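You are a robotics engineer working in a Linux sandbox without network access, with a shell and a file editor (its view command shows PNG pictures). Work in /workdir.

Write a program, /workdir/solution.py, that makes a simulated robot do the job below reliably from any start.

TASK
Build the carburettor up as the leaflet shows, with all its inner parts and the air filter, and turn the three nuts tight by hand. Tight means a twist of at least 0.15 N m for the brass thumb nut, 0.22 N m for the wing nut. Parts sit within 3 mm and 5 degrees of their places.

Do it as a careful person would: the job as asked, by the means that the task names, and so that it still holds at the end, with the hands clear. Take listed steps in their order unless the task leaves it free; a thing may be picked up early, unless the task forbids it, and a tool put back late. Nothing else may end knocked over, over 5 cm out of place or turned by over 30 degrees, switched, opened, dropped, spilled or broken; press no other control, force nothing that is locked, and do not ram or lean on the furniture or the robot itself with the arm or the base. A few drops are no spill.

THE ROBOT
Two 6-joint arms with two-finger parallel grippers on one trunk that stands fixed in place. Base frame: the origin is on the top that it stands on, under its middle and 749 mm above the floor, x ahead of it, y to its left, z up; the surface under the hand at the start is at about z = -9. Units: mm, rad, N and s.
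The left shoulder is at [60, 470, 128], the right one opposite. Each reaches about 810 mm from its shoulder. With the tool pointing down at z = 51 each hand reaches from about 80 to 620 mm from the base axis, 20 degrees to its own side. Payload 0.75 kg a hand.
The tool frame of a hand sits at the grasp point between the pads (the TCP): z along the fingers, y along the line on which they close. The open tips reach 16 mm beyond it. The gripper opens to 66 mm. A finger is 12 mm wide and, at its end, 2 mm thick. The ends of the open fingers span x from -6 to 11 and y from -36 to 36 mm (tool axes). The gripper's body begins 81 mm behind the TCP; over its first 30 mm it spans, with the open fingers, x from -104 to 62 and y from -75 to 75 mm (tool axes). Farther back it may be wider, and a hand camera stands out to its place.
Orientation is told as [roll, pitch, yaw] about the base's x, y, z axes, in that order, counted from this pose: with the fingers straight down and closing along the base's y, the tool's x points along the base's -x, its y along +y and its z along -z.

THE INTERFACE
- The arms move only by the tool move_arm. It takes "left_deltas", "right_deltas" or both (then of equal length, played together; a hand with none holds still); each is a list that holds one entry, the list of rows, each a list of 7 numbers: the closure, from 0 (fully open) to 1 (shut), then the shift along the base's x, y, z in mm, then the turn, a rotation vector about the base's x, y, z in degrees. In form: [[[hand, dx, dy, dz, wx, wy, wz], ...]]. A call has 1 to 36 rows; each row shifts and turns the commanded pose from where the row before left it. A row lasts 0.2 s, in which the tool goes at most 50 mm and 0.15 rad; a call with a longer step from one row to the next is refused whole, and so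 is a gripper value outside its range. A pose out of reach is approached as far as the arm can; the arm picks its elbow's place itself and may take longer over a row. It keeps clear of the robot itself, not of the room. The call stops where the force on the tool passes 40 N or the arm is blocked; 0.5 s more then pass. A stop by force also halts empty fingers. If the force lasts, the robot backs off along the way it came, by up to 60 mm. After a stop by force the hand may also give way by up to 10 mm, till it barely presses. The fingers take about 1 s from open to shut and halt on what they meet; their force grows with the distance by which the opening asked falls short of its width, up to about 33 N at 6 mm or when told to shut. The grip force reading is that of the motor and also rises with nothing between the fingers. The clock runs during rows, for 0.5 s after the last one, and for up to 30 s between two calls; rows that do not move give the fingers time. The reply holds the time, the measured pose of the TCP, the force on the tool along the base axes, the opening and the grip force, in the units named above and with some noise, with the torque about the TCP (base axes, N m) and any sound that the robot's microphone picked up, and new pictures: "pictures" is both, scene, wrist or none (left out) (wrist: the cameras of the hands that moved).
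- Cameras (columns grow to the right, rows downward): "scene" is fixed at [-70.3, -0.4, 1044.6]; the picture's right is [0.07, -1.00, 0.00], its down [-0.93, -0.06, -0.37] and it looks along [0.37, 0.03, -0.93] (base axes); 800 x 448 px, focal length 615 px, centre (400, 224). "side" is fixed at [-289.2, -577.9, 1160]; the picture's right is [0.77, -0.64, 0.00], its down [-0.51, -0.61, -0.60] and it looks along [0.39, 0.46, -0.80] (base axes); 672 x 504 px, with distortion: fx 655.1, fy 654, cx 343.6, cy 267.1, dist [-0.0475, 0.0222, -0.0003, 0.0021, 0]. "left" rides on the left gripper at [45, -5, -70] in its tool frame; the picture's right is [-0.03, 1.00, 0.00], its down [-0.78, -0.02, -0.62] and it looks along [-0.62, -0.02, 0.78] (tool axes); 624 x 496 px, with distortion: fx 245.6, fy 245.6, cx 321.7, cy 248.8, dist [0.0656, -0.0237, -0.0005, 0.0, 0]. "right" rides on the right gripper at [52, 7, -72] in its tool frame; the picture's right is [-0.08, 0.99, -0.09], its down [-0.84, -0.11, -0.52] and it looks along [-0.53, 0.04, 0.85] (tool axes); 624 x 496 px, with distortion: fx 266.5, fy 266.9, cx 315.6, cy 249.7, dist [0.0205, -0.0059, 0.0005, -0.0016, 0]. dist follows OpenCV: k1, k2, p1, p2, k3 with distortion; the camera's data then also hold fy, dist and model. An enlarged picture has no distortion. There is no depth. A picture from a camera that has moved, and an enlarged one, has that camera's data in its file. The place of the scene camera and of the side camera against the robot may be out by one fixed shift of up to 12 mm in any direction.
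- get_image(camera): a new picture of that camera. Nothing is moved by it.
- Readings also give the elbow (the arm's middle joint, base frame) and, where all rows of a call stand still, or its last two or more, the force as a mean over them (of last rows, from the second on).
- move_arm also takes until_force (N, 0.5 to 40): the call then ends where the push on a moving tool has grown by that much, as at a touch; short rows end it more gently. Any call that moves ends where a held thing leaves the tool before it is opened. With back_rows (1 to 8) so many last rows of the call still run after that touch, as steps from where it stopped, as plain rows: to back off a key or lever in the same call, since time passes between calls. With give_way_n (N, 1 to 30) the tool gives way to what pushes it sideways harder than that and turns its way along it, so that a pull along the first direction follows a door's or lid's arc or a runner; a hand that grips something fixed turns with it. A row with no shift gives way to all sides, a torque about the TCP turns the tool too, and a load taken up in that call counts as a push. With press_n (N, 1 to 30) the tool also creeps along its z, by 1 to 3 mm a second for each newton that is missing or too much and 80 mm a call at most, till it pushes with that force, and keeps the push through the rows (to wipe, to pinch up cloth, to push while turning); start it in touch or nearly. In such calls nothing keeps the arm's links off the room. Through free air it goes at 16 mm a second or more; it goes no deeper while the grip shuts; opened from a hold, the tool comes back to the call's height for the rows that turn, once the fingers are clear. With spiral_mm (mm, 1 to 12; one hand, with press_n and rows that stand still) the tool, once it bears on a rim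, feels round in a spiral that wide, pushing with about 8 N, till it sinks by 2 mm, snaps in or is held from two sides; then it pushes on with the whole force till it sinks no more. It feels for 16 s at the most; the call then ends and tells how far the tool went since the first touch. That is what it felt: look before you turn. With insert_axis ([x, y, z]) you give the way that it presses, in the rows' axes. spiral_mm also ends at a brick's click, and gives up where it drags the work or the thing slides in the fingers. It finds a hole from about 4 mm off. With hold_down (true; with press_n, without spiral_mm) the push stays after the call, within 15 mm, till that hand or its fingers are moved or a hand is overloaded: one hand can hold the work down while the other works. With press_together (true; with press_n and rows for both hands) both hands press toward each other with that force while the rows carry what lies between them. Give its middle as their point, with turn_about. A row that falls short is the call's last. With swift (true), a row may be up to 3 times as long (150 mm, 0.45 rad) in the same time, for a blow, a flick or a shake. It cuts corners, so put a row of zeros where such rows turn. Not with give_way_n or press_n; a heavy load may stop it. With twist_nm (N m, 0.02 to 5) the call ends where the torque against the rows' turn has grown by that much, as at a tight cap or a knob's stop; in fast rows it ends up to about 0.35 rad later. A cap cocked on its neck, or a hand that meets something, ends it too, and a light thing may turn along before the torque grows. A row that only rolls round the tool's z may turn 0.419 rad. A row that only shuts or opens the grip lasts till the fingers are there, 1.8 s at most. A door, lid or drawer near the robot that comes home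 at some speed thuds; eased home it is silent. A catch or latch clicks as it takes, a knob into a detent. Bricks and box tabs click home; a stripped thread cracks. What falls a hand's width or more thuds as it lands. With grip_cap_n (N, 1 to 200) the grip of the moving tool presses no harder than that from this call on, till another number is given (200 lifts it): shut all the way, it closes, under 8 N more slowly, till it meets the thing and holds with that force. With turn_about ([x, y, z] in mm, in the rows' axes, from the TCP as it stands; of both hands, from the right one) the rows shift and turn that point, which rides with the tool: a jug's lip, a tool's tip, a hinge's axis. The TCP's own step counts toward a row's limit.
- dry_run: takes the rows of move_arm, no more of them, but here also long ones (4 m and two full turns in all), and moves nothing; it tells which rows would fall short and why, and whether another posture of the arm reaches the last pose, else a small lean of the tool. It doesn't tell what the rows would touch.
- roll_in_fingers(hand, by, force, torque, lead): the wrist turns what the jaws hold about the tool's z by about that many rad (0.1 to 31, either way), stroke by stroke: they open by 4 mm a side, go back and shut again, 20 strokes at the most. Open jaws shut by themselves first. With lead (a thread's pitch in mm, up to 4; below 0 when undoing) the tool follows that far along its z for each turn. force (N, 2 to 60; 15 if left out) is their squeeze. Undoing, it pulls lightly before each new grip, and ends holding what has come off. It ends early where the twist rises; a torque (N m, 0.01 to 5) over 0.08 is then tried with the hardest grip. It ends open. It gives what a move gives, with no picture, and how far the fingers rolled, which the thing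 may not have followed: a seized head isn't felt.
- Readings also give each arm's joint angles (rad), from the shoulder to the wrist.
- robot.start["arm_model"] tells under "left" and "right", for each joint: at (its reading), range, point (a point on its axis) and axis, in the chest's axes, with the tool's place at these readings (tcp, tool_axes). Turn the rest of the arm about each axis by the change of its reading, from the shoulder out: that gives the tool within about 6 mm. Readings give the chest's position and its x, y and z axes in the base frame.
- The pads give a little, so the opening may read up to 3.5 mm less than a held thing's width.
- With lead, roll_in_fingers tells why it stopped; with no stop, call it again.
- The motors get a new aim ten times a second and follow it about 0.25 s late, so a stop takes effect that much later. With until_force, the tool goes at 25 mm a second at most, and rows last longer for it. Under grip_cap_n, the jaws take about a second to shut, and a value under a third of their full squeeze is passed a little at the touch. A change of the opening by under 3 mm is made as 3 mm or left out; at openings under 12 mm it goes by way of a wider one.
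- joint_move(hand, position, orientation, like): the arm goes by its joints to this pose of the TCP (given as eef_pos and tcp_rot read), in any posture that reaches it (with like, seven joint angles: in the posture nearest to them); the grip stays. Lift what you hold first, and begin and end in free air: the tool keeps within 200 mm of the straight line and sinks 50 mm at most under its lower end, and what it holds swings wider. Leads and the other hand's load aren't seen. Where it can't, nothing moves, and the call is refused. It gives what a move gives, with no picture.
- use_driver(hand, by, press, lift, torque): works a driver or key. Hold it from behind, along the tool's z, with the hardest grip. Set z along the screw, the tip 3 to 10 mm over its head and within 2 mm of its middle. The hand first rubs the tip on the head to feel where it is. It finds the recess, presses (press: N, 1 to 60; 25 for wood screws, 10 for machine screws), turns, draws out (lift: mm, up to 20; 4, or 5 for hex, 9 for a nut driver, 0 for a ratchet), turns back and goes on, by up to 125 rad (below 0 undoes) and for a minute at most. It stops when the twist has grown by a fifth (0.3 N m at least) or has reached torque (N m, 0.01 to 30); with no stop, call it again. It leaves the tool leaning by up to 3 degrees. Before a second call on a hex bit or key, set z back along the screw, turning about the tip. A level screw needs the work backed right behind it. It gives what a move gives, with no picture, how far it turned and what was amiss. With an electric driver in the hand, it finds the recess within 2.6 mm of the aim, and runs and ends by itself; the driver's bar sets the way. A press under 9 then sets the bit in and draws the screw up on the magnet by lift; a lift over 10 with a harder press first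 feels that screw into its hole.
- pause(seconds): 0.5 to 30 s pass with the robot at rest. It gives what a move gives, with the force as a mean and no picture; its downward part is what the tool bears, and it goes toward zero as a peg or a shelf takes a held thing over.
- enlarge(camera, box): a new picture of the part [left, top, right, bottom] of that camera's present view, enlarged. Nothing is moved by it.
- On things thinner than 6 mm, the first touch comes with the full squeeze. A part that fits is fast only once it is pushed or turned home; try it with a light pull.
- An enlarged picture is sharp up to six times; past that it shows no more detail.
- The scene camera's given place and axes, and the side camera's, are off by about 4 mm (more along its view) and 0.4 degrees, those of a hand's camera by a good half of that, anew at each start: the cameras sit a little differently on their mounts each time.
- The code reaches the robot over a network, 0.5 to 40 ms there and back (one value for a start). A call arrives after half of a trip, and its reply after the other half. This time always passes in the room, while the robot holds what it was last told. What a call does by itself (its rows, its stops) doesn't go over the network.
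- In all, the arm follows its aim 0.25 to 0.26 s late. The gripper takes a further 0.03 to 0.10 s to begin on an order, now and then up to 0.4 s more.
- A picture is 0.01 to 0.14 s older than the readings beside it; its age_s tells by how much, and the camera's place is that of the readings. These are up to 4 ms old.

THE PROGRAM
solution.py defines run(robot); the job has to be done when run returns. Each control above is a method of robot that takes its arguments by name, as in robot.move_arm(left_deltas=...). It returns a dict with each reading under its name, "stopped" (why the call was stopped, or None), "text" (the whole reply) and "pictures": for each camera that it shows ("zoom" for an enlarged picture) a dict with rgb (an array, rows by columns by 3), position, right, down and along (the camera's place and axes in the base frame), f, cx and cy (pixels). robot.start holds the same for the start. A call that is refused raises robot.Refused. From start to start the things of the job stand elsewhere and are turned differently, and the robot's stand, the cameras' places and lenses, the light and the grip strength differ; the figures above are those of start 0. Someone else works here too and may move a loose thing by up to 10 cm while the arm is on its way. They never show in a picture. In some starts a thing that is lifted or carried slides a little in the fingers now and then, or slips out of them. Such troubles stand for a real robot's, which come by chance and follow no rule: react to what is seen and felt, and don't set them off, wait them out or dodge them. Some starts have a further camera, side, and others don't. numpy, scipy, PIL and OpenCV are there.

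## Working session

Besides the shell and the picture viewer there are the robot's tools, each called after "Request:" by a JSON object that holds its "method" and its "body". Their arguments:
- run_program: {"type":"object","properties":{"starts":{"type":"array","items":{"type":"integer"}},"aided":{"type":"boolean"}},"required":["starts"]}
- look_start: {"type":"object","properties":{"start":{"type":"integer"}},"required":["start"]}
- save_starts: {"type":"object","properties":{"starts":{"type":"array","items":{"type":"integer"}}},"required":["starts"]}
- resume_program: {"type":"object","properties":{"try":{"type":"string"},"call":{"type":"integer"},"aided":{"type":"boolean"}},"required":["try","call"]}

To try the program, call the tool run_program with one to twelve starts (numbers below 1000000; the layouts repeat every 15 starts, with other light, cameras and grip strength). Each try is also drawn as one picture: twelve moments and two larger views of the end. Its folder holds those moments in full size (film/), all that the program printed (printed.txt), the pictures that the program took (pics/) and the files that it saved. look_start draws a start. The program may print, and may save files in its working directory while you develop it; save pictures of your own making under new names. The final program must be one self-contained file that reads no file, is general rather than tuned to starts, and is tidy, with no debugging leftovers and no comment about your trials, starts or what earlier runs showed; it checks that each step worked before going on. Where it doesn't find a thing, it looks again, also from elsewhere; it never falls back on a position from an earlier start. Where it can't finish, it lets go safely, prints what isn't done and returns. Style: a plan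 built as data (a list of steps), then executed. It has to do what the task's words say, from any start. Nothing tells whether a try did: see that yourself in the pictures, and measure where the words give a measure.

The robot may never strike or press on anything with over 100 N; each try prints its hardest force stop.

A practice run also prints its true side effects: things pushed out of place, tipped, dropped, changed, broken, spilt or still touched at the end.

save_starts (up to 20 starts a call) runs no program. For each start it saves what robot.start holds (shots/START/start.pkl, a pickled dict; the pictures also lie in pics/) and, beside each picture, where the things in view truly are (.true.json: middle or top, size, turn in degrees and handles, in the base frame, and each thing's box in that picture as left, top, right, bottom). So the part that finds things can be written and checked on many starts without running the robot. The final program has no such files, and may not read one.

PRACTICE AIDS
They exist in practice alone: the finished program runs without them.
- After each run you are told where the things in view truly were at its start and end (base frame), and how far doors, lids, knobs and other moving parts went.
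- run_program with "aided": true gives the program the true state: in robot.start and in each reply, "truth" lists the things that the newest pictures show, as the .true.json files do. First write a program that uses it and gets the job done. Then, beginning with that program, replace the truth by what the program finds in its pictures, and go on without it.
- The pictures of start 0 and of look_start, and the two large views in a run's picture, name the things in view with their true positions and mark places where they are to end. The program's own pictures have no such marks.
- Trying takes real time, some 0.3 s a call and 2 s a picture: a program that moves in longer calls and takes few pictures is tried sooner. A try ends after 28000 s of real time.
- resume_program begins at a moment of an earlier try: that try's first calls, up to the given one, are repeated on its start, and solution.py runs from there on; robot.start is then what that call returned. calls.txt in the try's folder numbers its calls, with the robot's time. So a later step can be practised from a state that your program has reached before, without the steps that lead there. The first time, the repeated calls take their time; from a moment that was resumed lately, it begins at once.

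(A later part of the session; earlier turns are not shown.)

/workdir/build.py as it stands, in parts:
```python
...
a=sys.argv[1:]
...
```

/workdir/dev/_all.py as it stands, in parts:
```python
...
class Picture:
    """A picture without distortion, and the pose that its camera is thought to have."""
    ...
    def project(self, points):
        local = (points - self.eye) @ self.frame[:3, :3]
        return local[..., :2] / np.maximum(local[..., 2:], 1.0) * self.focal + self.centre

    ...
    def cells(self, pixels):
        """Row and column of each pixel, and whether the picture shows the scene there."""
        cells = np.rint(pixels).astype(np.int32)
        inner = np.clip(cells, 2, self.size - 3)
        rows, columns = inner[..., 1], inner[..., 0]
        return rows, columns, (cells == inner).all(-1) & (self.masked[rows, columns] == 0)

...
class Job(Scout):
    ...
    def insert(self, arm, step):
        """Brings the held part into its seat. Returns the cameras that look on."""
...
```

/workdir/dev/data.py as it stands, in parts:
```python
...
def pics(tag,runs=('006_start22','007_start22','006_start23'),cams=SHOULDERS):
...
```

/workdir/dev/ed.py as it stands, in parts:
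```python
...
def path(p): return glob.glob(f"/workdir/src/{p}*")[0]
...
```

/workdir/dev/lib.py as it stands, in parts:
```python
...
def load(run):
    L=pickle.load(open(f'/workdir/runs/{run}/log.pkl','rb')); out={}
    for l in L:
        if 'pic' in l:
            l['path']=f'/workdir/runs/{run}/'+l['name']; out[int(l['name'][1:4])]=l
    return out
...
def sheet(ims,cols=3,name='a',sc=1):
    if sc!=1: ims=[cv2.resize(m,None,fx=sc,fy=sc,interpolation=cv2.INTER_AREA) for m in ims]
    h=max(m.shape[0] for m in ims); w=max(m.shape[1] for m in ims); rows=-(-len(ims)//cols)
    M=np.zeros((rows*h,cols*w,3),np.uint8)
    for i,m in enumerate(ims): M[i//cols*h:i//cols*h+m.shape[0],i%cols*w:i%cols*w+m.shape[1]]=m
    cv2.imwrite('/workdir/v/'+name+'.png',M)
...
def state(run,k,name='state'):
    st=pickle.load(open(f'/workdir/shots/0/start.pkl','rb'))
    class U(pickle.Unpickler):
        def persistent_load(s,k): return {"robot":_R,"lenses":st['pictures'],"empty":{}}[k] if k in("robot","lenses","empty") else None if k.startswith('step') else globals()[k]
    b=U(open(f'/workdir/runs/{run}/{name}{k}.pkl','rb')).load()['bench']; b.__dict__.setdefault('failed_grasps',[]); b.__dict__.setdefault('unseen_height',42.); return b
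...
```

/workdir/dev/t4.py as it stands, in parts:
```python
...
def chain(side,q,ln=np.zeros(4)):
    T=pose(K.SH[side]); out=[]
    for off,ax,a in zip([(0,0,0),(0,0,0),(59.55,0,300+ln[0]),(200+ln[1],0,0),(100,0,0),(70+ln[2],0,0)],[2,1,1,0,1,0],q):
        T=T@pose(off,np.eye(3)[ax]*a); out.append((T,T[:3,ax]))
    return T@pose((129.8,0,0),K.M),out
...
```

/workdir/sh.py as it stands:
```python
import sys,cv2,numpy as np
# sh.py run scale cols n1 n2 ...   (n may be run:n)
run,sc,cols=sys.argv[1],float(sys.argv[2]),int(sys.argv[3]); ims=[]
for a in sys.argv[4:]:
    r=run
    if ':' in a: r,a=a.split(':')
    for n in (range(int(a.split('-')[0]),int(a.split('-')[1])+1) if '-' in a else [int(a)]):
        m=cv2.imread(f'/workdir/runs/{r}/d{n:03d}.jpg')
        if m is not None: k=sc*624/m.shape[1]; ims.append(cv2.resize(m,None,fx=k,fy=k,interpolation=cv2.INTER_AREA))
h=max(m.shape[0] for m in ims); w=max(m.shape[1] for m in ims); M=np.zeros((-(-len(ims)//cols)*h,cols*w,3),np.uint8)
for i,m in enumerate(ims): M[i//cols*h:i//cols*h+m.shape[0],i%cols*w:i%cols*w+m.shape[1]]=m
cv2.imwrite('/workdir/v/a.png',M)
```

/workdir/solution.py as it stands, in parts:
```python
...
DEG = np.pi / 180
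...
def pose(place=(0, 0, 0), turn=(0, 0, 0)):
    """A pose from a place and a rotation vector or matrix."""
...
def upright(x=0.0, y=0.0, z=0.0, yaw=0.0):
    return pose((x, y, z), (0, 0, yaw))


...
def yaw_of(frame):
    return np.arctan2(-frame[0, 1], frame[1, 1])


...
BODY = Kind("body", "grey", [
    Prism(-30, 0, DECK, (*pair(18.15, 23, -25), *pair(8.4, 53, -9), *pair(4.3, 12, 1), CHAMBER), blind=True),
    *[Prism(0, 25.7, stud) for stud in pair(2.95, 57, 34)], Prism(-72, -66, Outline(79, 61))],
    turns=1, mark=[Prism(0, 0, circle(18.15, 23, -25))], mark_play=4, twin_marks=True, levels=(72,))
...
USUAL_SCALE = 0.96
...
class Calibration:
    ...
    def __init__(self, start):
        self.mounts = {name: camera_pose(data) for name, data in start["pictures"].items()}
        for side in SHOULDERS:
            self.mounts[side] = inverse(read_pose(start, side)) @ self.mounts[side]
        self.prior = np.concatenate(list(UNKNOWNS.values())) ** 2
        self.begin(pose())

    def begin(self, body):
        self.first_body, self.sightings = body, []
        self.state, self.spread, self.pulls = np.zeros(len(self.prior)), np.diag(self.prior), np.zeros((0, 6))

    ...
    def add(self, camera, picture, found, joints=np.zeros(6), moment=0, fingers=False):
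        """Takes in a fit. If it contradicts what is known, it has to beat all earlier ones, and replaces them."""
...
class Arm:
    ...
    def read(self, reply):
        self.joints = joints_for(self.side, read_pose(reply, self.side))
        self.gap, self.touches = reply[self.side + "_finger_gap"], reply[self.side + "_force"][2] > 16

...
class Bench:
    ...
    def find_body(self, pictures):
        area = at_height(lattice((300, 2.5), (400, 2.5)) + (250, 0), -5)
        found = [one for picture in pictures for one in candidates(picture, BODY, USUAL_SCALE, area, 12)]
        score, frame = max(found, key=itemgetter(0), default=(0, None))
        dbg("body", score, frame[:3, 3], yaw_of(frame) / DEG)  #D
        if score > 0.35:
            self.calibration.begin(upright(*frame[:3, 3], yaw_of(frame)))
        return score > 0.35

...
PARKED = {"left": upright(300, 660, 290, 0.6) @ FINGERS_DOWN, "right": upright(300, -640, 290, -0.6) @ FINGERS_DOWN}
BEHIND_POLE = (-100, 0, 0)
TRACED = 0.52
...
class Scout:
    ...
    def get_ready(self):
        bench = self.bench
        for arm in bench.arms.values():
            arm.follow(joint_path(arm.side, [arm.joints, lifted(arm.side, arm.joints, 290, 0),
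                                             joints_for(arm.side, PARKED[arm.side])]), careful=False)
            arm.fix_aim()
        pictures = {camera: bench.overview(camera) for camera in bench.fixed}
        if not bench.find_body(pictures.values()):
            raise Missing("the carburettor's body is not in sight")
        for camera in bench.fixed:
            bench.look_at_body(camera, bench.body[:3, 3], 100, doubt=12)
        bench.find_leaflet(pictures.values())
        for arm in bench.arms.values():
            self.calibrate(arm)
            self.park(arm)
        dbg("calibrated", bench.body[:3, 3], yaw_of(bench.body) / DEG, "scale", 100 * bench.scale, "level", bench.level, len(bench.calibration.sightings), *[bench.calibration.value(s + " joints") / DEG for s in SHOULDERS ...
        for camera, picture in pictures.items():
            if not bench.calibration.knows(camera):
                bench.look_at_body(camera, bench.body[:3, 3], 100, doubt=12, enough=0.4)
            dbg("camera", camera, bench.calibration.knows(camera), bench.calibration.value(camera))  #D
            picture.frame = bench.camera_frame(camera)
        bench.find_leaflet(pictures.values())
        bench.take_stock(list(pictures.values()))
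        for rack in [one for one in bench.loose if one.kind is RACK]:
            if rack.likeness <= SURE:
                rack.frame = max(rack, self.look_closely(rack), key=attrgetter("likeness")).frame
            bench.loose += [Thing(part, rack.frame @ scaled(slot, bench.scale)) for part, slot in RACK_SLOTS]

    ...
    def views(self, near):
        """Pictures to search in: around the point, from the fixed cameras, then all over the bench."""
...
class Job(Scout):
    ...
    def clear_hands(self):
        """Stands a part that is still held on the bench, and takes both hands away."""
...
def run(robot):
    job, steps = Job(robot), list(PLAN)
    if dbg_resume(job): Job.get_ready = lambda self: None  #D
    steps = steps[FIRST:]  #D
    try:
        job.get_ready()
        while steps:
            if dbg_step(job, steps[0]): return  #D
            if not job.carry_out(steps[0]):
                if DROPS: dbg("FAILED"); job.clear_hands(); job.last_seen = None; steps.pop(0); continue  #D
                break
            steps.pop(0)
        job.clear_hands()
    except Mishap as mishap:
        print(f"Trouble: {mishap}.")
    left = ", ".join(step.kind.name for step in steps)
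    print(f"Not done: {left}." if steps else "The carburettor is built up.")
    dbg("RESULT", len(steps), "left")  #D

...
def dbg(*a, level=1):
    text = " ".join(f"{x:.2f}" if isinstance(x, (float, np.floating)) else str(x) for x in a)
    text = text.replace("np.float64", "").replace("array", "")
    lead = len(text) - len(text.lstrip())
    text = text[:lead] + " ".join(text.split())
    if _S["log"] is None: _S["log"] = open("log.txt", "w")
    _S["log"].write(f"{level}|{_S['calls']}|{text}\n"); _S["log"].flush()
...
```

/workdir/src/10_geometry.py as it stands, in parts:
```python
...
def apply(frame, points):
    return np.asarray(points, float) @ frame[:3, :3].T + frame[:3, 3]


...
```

```bash
cd /workdir && sed -n 1,32p src/10_geometry.py; cat src/35_search.py; cat > dev/leaf.py <<'EOF'
import sys; sys.path.insert(0,'/workdir/dev')
from lib import *
ims=[]
for run in '036_start150 036_start151 036_start152 036_start153 036_start154 036_start155 040_start186 036_start157 040_start173 036_start159 040_start175 040_start176 034_start162 040_start178 040_start179'.split():
    b=state(run,0); f=open(f'/workdir/runs/{run}/pics.pkl','rb'); best=None
    while True:
        n,c,txt,frame,focal,centre,mask,items=pickle.load(f)
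        if c>70: break
        if txt!='stock': continue
        m=cv2.imread(f'/workdir/runs/{run}/d{n:03d}.jpg'); p=Picture(dict(rgb=m,f=focal[0],fy=focal[1],cx=centre[0]+.5,cy=centre[1]+.5),frame)
        X,Zz=np.meshgrid(np.arange(-240,240,1.),np.arange(290,-10,-1.)); P=apply(b.leaflet[0][1],np.stack([X,0*X+8,Zz],-1))
        u=p.project(P); s=p.cells(u)[2].mean(); im=cv2.remap(cv2.GaussianBlur(m,(0,0),.6),u.astype(np.float32),None,cv2.INTER_LINEAR)
        if best is None or s>best[0]: best=s,im
    ims.append(best[1])
sheet(ims,4)
EOF
python dev/leaf.py
```

```text
"""Builds up the carburettor from its leaflet with the two arms.

Every part is a small edge model. The fixed cameras find the parts, the hand cameras measure
them, and pictures of the carburettor's body tell where each hand truly is. PLAN, at the end of
this file, lists the steps; run() executes them and checks each one before it goes on.
"""
import re
from contextlib import suppress
from dataclasses import dataclass, field, replace
from functools import cached_property, partial
from itertools import islice, product
from operator import attrgetter, itemgetter

import cv2
import numpy as np
from scipy.linalg import block_diag
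from scipy.spatial.distance import cdist
from scipy.spatial.transform import Rotation

# ---------------------------------------------------------------------------------------------
# Poses: 4 x 4 matrices, in mm and rad
# ---------------------------------------------------------------------------------------------

DEG = np.pi / 180
norm = np.linalg.norm


def pose(place=(0, 0, 0), turn=(0, 0, 0)):
    """A pose from a place and a rotation vector or matrix."""
    turn = np.asarray(turn, float)
    out = np.eye(4)
    out[:3, :3] = turn if turn.ndim == 2 else cv2.Rodrigues(turn)[0]
def ways_round(kind, step):
    """Turns about z that together show a part of this kind every way round."""
    whole = 2 * np.pi / kind.turns
    return [upright(yaw=yaw) for yaw in ([0] if kind.turns == ROUND else np.arange(0, whole, step))]


def spun(frame, kind, angle):
    """The frame, and for a part that isn't round also that frame turned by up to this angle."""
    return [frame @ upright(yaw=k * angle / 2) for k in ([0] if kind.turns == ROUND else range(-2, 3))]


def about_turns(kind, scale, frame):
    """The poses, half a turn from this one, that a part with one right way round may be mistaken for."""
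    mark = Solid(kind.mark or kind.prisms, scale).middle * (not kind.twin_marks, 1, 0)
    return [frame @ upright(*2 * pivot, np.pi) for pivot in (mark, np.zeros(3)) if kind.turns == 1]


def tumbles(kind, step):
    """Turns that together show a part of this kind every way that it may lean after a fall."""
    leans = np.arccos(np.arange(1, np.cos(kind.sway), -step ** 2 / (2 * np.pi)))
    return [pose(turn=(lean * np.cos(2.4 * k), lean * np.sin(2.4 * k), 0)) @ upright(yaw=yaw)
            for k, lean in enumerate(leans) for yaw, in lattice((0.6 * kind.sway * (kind.turns == 1), step))]


def on_bench(picture, middles, radius):
    """How much of a ring around each point shows the bench's green."""
    return picture.share(middles[..., None, :] + at_height(circle(0.25).samples()[1], 0) * radius, "green")


def likeness(kind, solid, found, picture):
    """How far a fit looks like this kind, by its edges, its colour and its surroundings."""
    plain = edge_scores(solid, found.frame, np.zeros((1, 3)), picture, 1.0)[0]
    share = picture.share(apply(found.frame, solid.core), kind.colours)
    around = on_bench(picture, apply(found.frame, solid.middle), solid.radius + 6)
    return (found.support + plain) / 2 * min(1.0, 0.4 + share) * min(1.0, 0.7 + around)


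def marks_in(picture, kind, mark, places, count):
    """The places at which the picture is most like the kind's round mark."""
    shares = picture.share(places[:, None] + mark.core[spread_over(len(mark.core), 8)], kind.colours)
    if kind.twin_marks:
        shares[:] = 1
    places, shares = places[shares > 0.35], shares[shares > 0.35]
    if not kind.twin_marks:
        shares *= np.minimum(1, 0.25 + on_bench(picture, places + mark.middle, mark.radius + 12))
    patches = np.rint(places[:, :2] / (0.2 * picture.eye[2])) @ (1, 1000)
    scores = np.zeros(len(places))
    for patch in np.unique(patches):
        some = patches == patch
        middle = places[some].mean(0)
        scores[some] = edge_scores(mark, pose(middle), places[some] - middle, picture, 2.5)
    return places[peaks((scores + 0.1) * np.minimum(1, 0.2 + shares), places, count, 10 + kind.mark_play)]


def candidates(picture, kind, scale, area, count=8):
    """Where the picture may show this kind standing on the area's points: (likeness, pose)."""
    solid, mark = Solid(kind.prisms, scale), Solid(kind.mark or kind.prisms, scale)
    places = area + (0, 0, kind.levels[0] * scale) - mark.middle * (1, 1, 0)
    places = places[picture.cells(picture.project(places + mark.middle))[2]]
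    step = np.clip(solid.radius / 25, 1.5, 3)
    shifts = lattice((kind.mark_play, step), (kind.mark_play, step), (0, 1))
    pivots = [pose(-mark.middle * (side, 1, 1)) for side in (1, -1)[:1 + kind.twin_marks]]
    refined = partial(fit, solid, pictures=[picture], doubt=[9, 9, 2, 0.02, 0.02, 0.1], reach=3 * step)
    rated = partial(likeness, kind, solid, picture=picture)
    for place in marks_in(picture, kind, mark, places, count):
        frames = [pose(place + mark.middle) @ turn @ pivot
                  for turn in ways_round(kind, 3 * step / solid.radius) for pivot in pivots]
        scores = np.array([edge_scores(solid, frame, shifts, picture, 1.7 * step) for frame in frames])
        starts = [raised(pose(shifts[scores[k].argmax()]) @ frames[k], (level - kind.levels[0]) * scale)
                  for k in np.argsort(-scores.max(1))[:3] for level in kind.levels]
        found = max(map(refined, starts), key=rated)
        best = max([found, *map(refined, about_turns(kind, scale, found.frame))], key=attrgetter("support"))
        yield max(rated(found), rated(best)), best.frame


def tumbled_poses(kind, solid, pictures, places, yaw, step):
    """Rough poses at which the pictures may show the part, its middle on a place: (score, pose).

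    A first round with coarse turns only sorts out the unlikely places.
    """
    rough = Solid(kind.mark, solid.scale) if kind.mark and kind.turns > 1 else solid

    def rounds(coarseness):
        centre = np.median(places, axis=0)
        for turn in tumbles(kind, coarseness * (0.07 + 3 / solid.radius)):
            frame = pose(centre) @ turn @ upright(yaw=yaw) @ pose(-solid.middle)
            yield pose(-centre) @ frame, sum(edge_scores(rough, frame, places - centre, picture, 1.3 * step)
                                             for picture in pictures)

    if kind.turns == 1:
        places = places[np.argsort(-np.max([scores for _, scores in rounds(2.5)], axis=0))[:800]]
    for frame, scores in rounds(1):
        for k in peaks(scores, places, 3, 8):
            yield scores[k], pose(places[k]) @ frame


def stitched(whole, tiles):
    """One sharp picture from a whole view and enlarged pieces of it, each with its own exposure."""
    zoom = tiles[0]["f"] / whole["f"]
    canvas = cv2.resize(np.ascontiguousarray(whole["rgb"], np.uint8), None, fx=zoom, fy=zoom)
    for tile in tiles:
        k = tiles[0]["f"] / tile["f"]
        corner = zoom * np.array([whole["cx"], whole["cy"]]) - k * np.array([tile["cx"], tile["cy"]])
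        left, top = np.ceil(np.maximum(corner, 0)).astype(int)
        height, width = (k * np.array(tile["rgb"].shape[:2])).astype(int) - 2
        piece = canvas[top:top + height, left:left + width]
        shift = corner - (left, top) + (k - 1) / 2
        sharp = cv2.warpAffine(np.float32(tile["rgb"]), np.c_[k * np.eye(2), shift], piece.shape[1::-1],
                               borderMode=cv2.BORDER_REPLICATE)
        gain = (cv2.blur(np.float32(piece), (81, 81)) + 1) / (cv2.blur(sharp, (81, 81)) + 1)
        piece[:] = np.clip(sharp * gain, 0, 255)
    return {"rgb": canvas, **{key: zoom * whole[key] for key in ("f", "cx", "cy")}}
```

View /workdir/v/a.png

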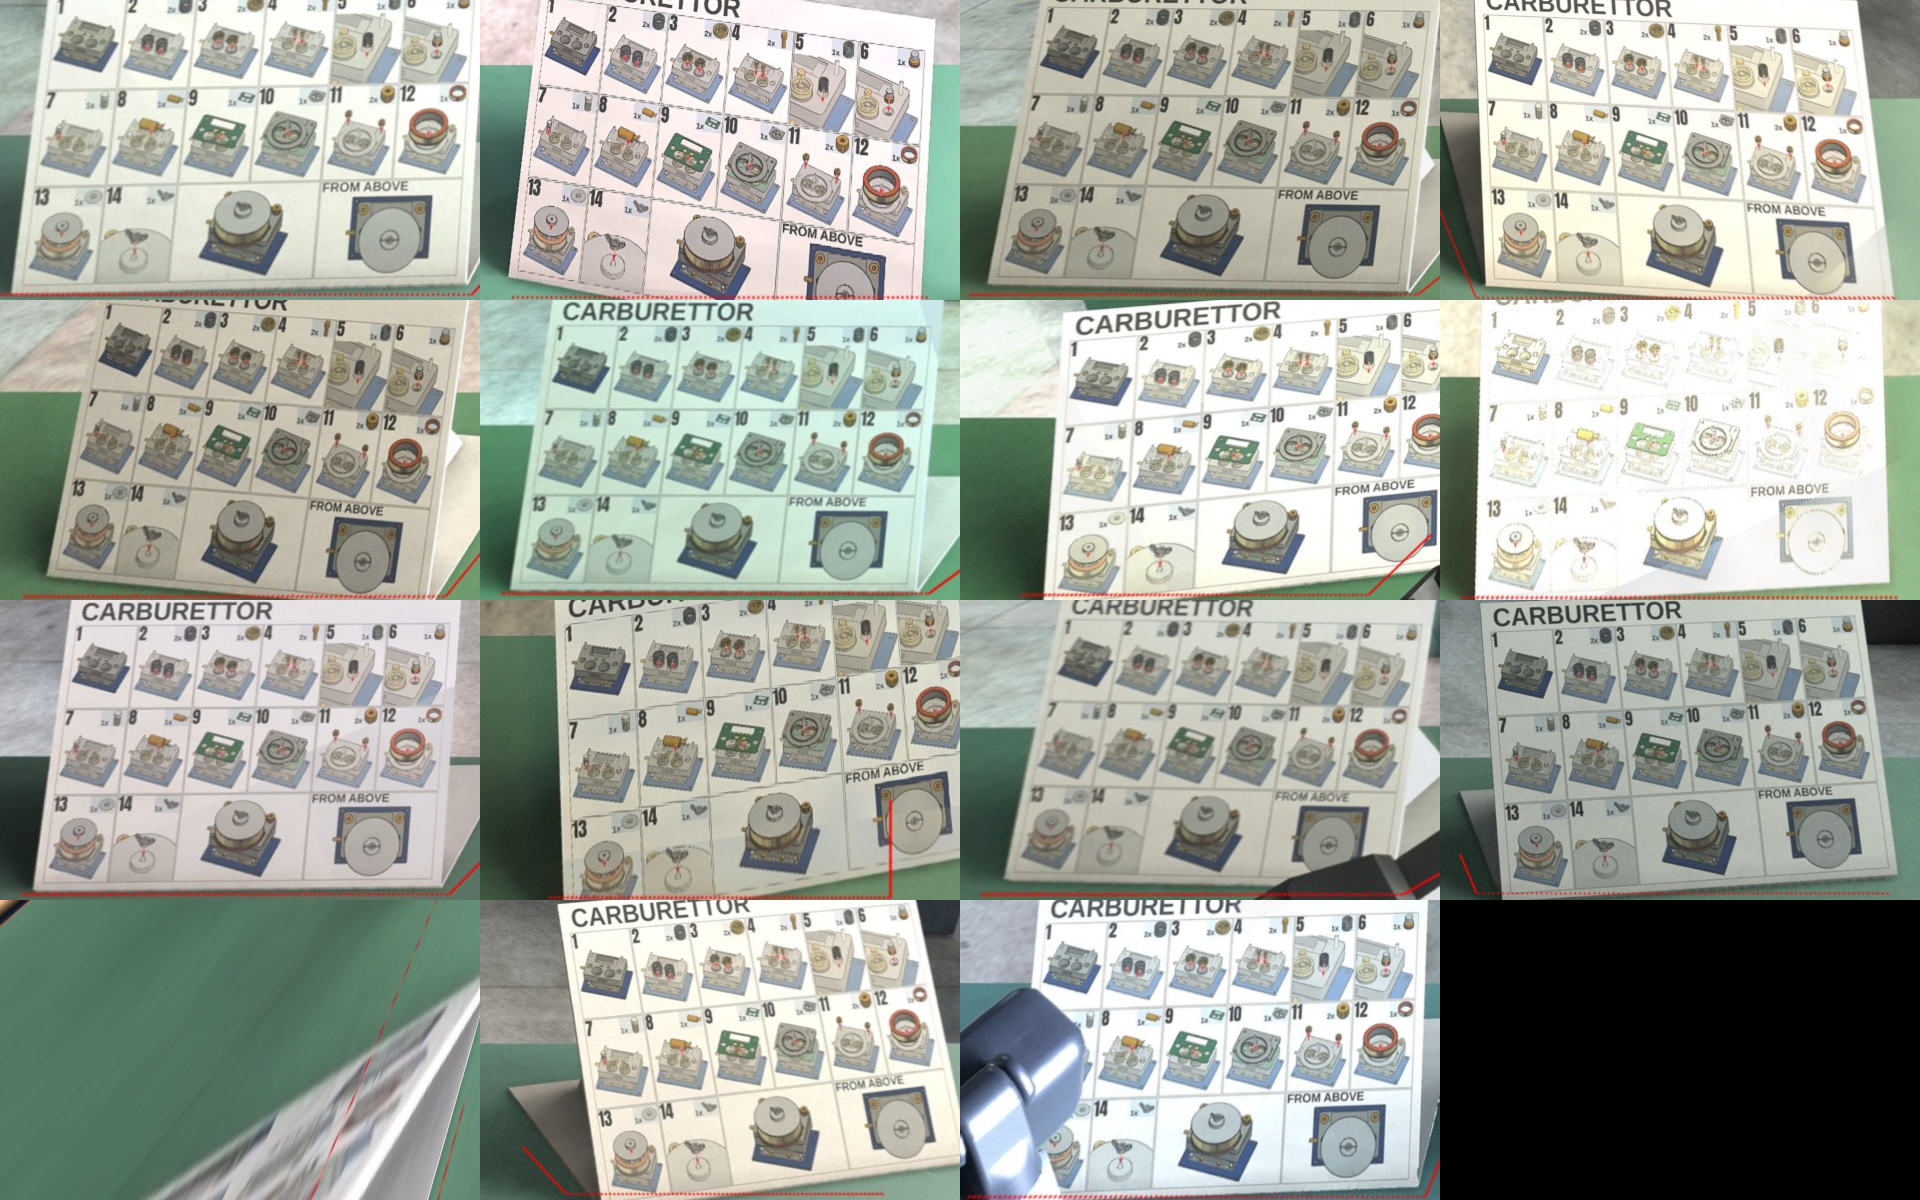

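```bash
cd /workdir && cat > /tmp/e2.py <<'EOF'
import sys; sys.path.insert(0,'/workdir/dev'); from ed import *
sub('10','from itertools import islice, product','from itertools import chain, islice, product')
sub('40','        self.begin(pose())','        self.begin(upright(z=BODY.levels[0] * USUAL_SCALE))')
sub('75','BEHIND_POLE = (-100, 0, 0)','BEFORE_POLE, BEHIND_POLE = (200, 0, 0), (-100, 0, 0)')
sub('75','''        if not bench.find_body(pictures.values()):''','''        if not any(map(bench.find_body, chain([pictures.values()], self.views(BEFORE_POLE)))):''')
sub('60','''        dbg("body", score, frame[:3, 3], yaw_of(frame) / DEG)  #D''','''        if score: dbg("body", score, frame[:3, 3], yaw_of(frame) / DEG)  #D''')
sub('90','''        job.clear_hands()
    except Mishap as mishap:
        print(f"Trouble: {mishap}.")
''','''    except (Mishap, robot.Refused) as mishap:
        print(f"Trouble: {mishap}.")
    job.clear_hands()
''')
EOF
python /tmp/e2.py; ./build.py 16 15; sed -i 's/chain(\[pictures.values()\], self.views(BEFORE_POLE))/(v for v in self.views(BEFORE_POLE) if v[0].camera in bench.arms)/' solution.py; grep -n "BEFORE_POLE" solution.py; python sh.py 034_start162 1.5 2 17 18
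```

```text
2671 lines
1845:BEFORE_POLE, BEHIND_POLE = (200, 0, 0), (-100, 0, 0)
1876:        if not any(map(bench.find_body, (v for v in self.views(BEFORE_POLE) if v[0].camera in bench.arms))):
```

View /workdir/v/a.png

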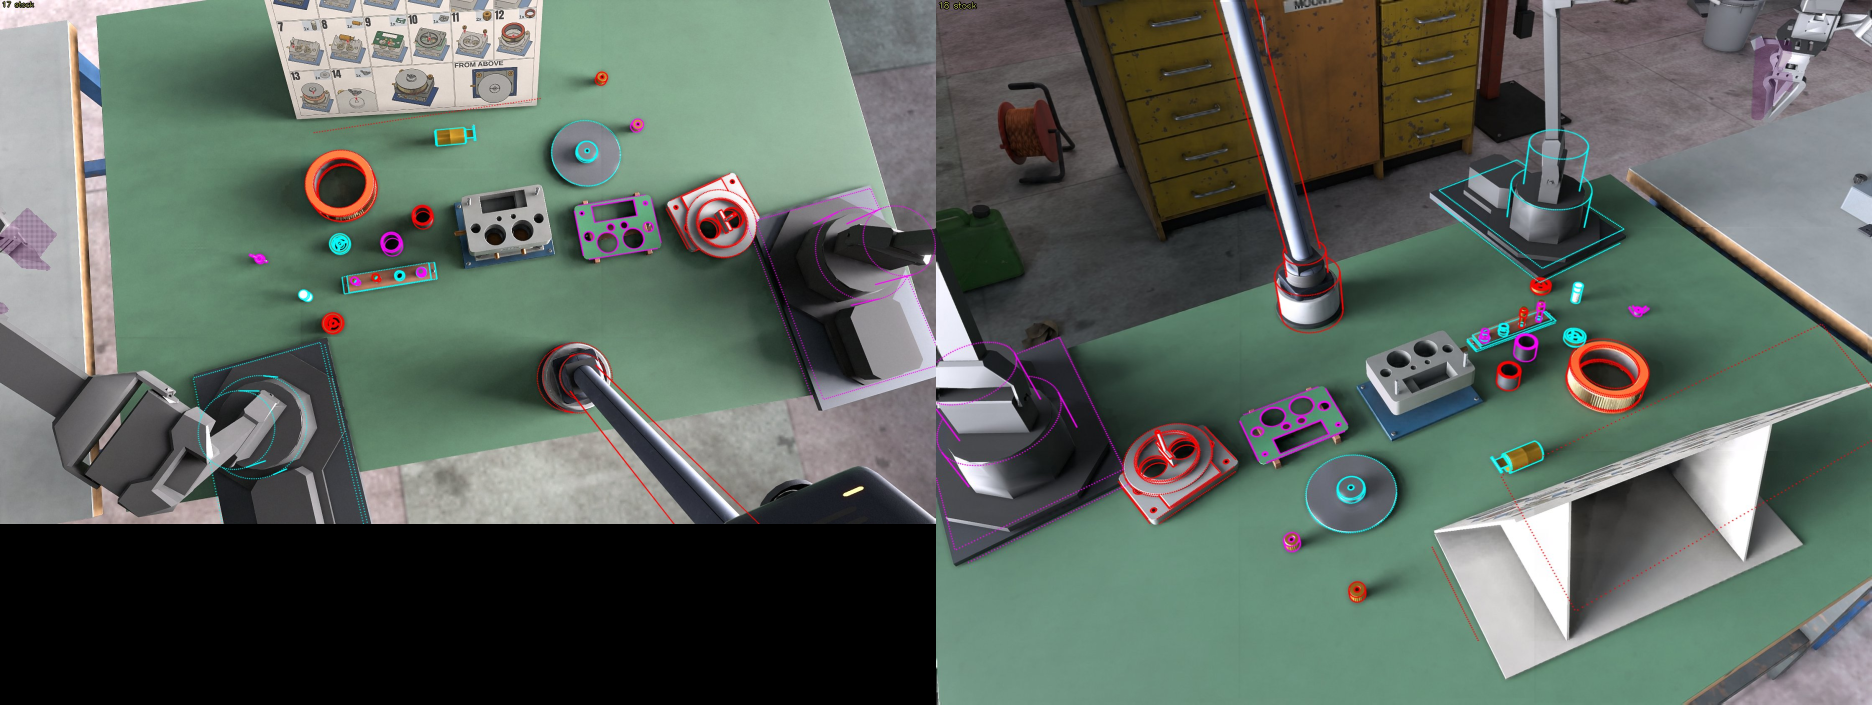

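Request:
{"method": "run_program", "body": {"starts": [162]}}

```text
start 162: the program ran to its end; ended at 77 s after 57 calls; force stops 0; side effects: none; picture: runs/046_start162/film.png
truly, at the start (base frame, mm): brass emulsion tube middle [240.0, 294.0, 15.0], turned -96.0 degrees; brass emulsion tube middle [236.0, 260.0, 15.0], turned -96.0 degrees; pump spring middle [232.0, 225.0, 5.0], turned -96.0 degrees; pump plunger middle [228.0, 189.0, 8.0], turned -96.0 degrees; fuel strainer middle [240.0, 377.0, 11.0], turned -76.0 degrees; grey choke tube middle [317.0, 162.0, 8.0], turned -96.0 degrees; grey choke tube middle [287.0, 223.0, 8.0], turned -95.0 degrees; booster venturi middle [186.0, 346.0, 1.0], turned -111.0 degrees; booster venturi middle [311.0, 305.0, 1.0], turned -86.0 degrees; brass float middle [439.0, 72.0, 9.0], turned -99.0 degrees; green gasket middle [214.0, -144.0, 6.0], turned -96.0 degrees; top cover middle [179.0, -308.0, 30.0], turned -81.0 degrees; filter element middle [403.0, 278.0, 12.0], turned -93.0 degrees; filter lid middle [352.0, -134.0, 2.0], turned -93.0 degrees; brass thumb nut middle [374.0, -232.0, 3.0], turned -108.0 degrees; brass thumb nut middle [474.0, -201.0, 3.0], turned -69.0 degrees
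truly, at the end (base frame, mm): brass emulsion tube middle [240.0, 294.0, 15.0], turned -96.0 degrees; brass emulsion tube middle [236.0, 260.0, 15.0], turned -96.0 degrees; pump spring middle [232.0, 225.0, 5.0], turned -96.0 degrees; pump plunger middle [228.0, 189.0, 8.0], turned -96.0 degrees; fuel strainer middle [240.0, 377.0, 11.0], turned -76.0 degrees; grey choke tube middle [317.0, 162.0, 8.0], turned -96.0 degrees; grey choke tube middle [287.0, 223.0, 8.0], turned -95.0 degrees; booster venturi middle [186.0, 346.0, 1.0], turned -111.0 degrees; booster venturi middle [311.0, 305.0, 1.0], turned -86.0 degrees; brass float middle [439.0, 72.0, 9.0], turned -99.0 degrees; green gasket middle [214.0, -144.0, 6.0], turned -96.0 degrees; top cover middle [179.0, -308.0, 30.0], turned -81.0 degrees; filter element middle [403.0, 278.0, 12.0], turned -93.0 degrees; filter lid middle [352.0, -134.0, 2.0], turned -93.0 degrees; brass thumb nut middle [374.0, -232.0, 3.0], turned -108.0 degrees; brass thumb nut middle [474.0, -201.0, 3.0], turned -69.0 degrees
```

```bash
cd /workdir && ./lg 046_start162 2 | grep -v follow | cut -c1-170 | head -36; ./build.py final && awk 'length>120' solution.py; grep -n -E "dbg|#D|open\(|pickle|truth" solution.py; python - <<'EOF'
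import ast,re
s=open('/workdir/solution.py').read(); t=ast.parse(s)
names=set()
for n in ast.walk(t):
    if isinstance(n,(ast.FunctionDef,ast.ClassDef)): names.add(n.name)
    elif isinstance(n,(ast.Import,ast.ImportFrom)): names|={(a.asname or a.name) for a in n.names}
    elif isinstance(n,ast.Name) and isinstance(n.ctx,ast.Store): names.add(n.id)
    elif isinstance(n,ast.Attribute) and isinstance(n.ctx,ast.Store): names.add(n.attr)
print('once:',[n for n in names if len(re.findall(r'\b'+n+r'\b',s))==1])
for f in ast.walk(t):
    if isinstance(f,ast.FunctionDef):
        st={n.id for n in ast.walk(f) if isinstance(n,ast.Name) and isinstance(n.ctx,ast.Store)}|{a.arg for a in f.args.args}; ld={n.id for n in ast.walk(f) if isinstance(n,ast.Name) and isinstance(n.ctx,ast.Load)}
        if st-ld-{'_','self'}: print(f.name,st-ld)
EOF
tail -18 solution.py; cp solution.py final_047.py
```

```text
24|  travel left [185.68 48.06 180.74] spare 20.00 rows 24
26|body 0.68 [280.06 46.11 57.34] -92.38
27|  pic 1 scene body 0.25 [-2.89 -3.8 -9.67 0.15 -0.27 -3.88]
28|  pic 2 side body 0.85 [-14.47 2.9 -6.49 -0.34 -0.34 -4.62]
28|leaflet [((230.0), (-210.0), (100.0)), ((225.0), (-265.0), (100.0))]
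29|  travel left [239.68 104.95 207.15] spare 24.19 rows 5
31|  pic 3 left body 0.81 [12.61 -8.62 -6.49 1.8 -1.17 4.31]
32|  pic 4 fingers 0.71 [0.22 2.56 2.67]
32|  travel left [263.19 27.12 183.26] spare 23.15 rows 5
34|  pic 5 left body 0.88 [-0.6 0.12 0.6 0.38 -0.84 0.25]
35|  pic 6 fingers 0.71 [-0.07 0.17 0.16]
35|  travel left [269.09 34.32 173.77] spare 32.23 rows 13
37|  pic 7 left body 0.83 [-0.56 -0.21 -0.18 -0.06 -0.18 -0.08]
37|  travel left [260.4 30.77 173.66] spare 30.85 rows 22
39|  pic 8 left body 0.88 [-0.05 -0.39 -0.05 0.21 -0.56 0.11]
39|  travel left [215.42 57.04 172.75] spare 24.98 rows 18
41|  pic 9 left body 0.86 [ 0.18 0.98 -1.59 0.63 -0.06 0.38]
41|  travel left [300. 660. 290.] spare 20.00 rows 24
43|  travel right [240.13 -24.44 210.07] spare 20.03 rows 24
45|  pic 10 right body 0.83 [-16.15 14.15 10.37 3.28 2.78 2.57]
46|  pic 11 fingers 0.67 [-1.8 3.45 0.37]
46|  travel right [261.7 26.07 181.4 ] spare 24.32 rows 4
48|  pic 12 right body 0.83 [ 0.2 -0.6 -0.06 0.15 0.08 -0.08]
49|  pic 13 fingers 0.72 [ 0.05 0.08 -0.11]
49|  travel right [259.57 35.12 171.44] spare 31.83 rows 12
51|  pic 14 right body 0.85 [-0.21 -0.11 -0.22 -0.01 0.15 0.06]
51|  travel right [268.41 31.48 171.48] spare 31.65 rows 22
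53|  pic 15 right body 0.89 [ 0.32 0.19 -0.13 0.13 0.15 -0.01]
53|  travel right [280.27 -19.8 170.32] spare 24.49 rows 18
55|  pic 16 right body 0.82 [-1.18 -0.87 -0.97 0.01 0.39 0.08]
55|  travel right [ 300. -640. 290.] spare 20.27 rows 24
56|calibrated [264.3 32.42 61.56] -96.54 scale 94.50 level -6.48 15 [ 1.05 -0.17 -0.09 -3.8 -0.63 5.52] [ 0.99 0.93 -0.18 -4.57 1.2 3.47]
57|  pic 17 scene body 0.88 [ 9.2 11.87 1.26 0.24 -0.04 0.26]
57|camera scene True [-6.87 -6.95 -1.31 -0. 0. -0. ]
57|camera side True [-2.98 -8.59 -4.33 0. 0. 0.01]
57|leaflet [((225.0), (-235.0), (100.0)), ((220.0), (-295.0), (95.0))]
2489 lines
once: []
edges {'picture'}
    Step(LID, on=COVER, seat=upright(0, -25, 50.5), depth=25.7),
    Step(WING_NUT, on=COVER, seat=upright(0, -25, 67.3), depth=8.9),
]


def run(robot):
    job, steps = Job(robot), list(PLAN)
    try:
        job.get_ready()
        while steps:
            if not job.carry_out(steps[0]):
                break
            steps.pop(0)
    except (Mishap, robot.Refused) as mishap:
        print(f"Trouble: {mishap}.")
    job.clear_hands()
    left = ", ".join(step.kind.name for step in steps)
    print(f"Not done: {left}." if steps else "The carburettor is built up.")
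```

```bash
cd /workdir && ./build.py final && cmp solution.py final_047.py && echo same && ls runs | tail -4 && grep -c dbg solution.py
```

```text
2489 lines
same
044_start239
045_start196
045_start209
046_start162
0
```

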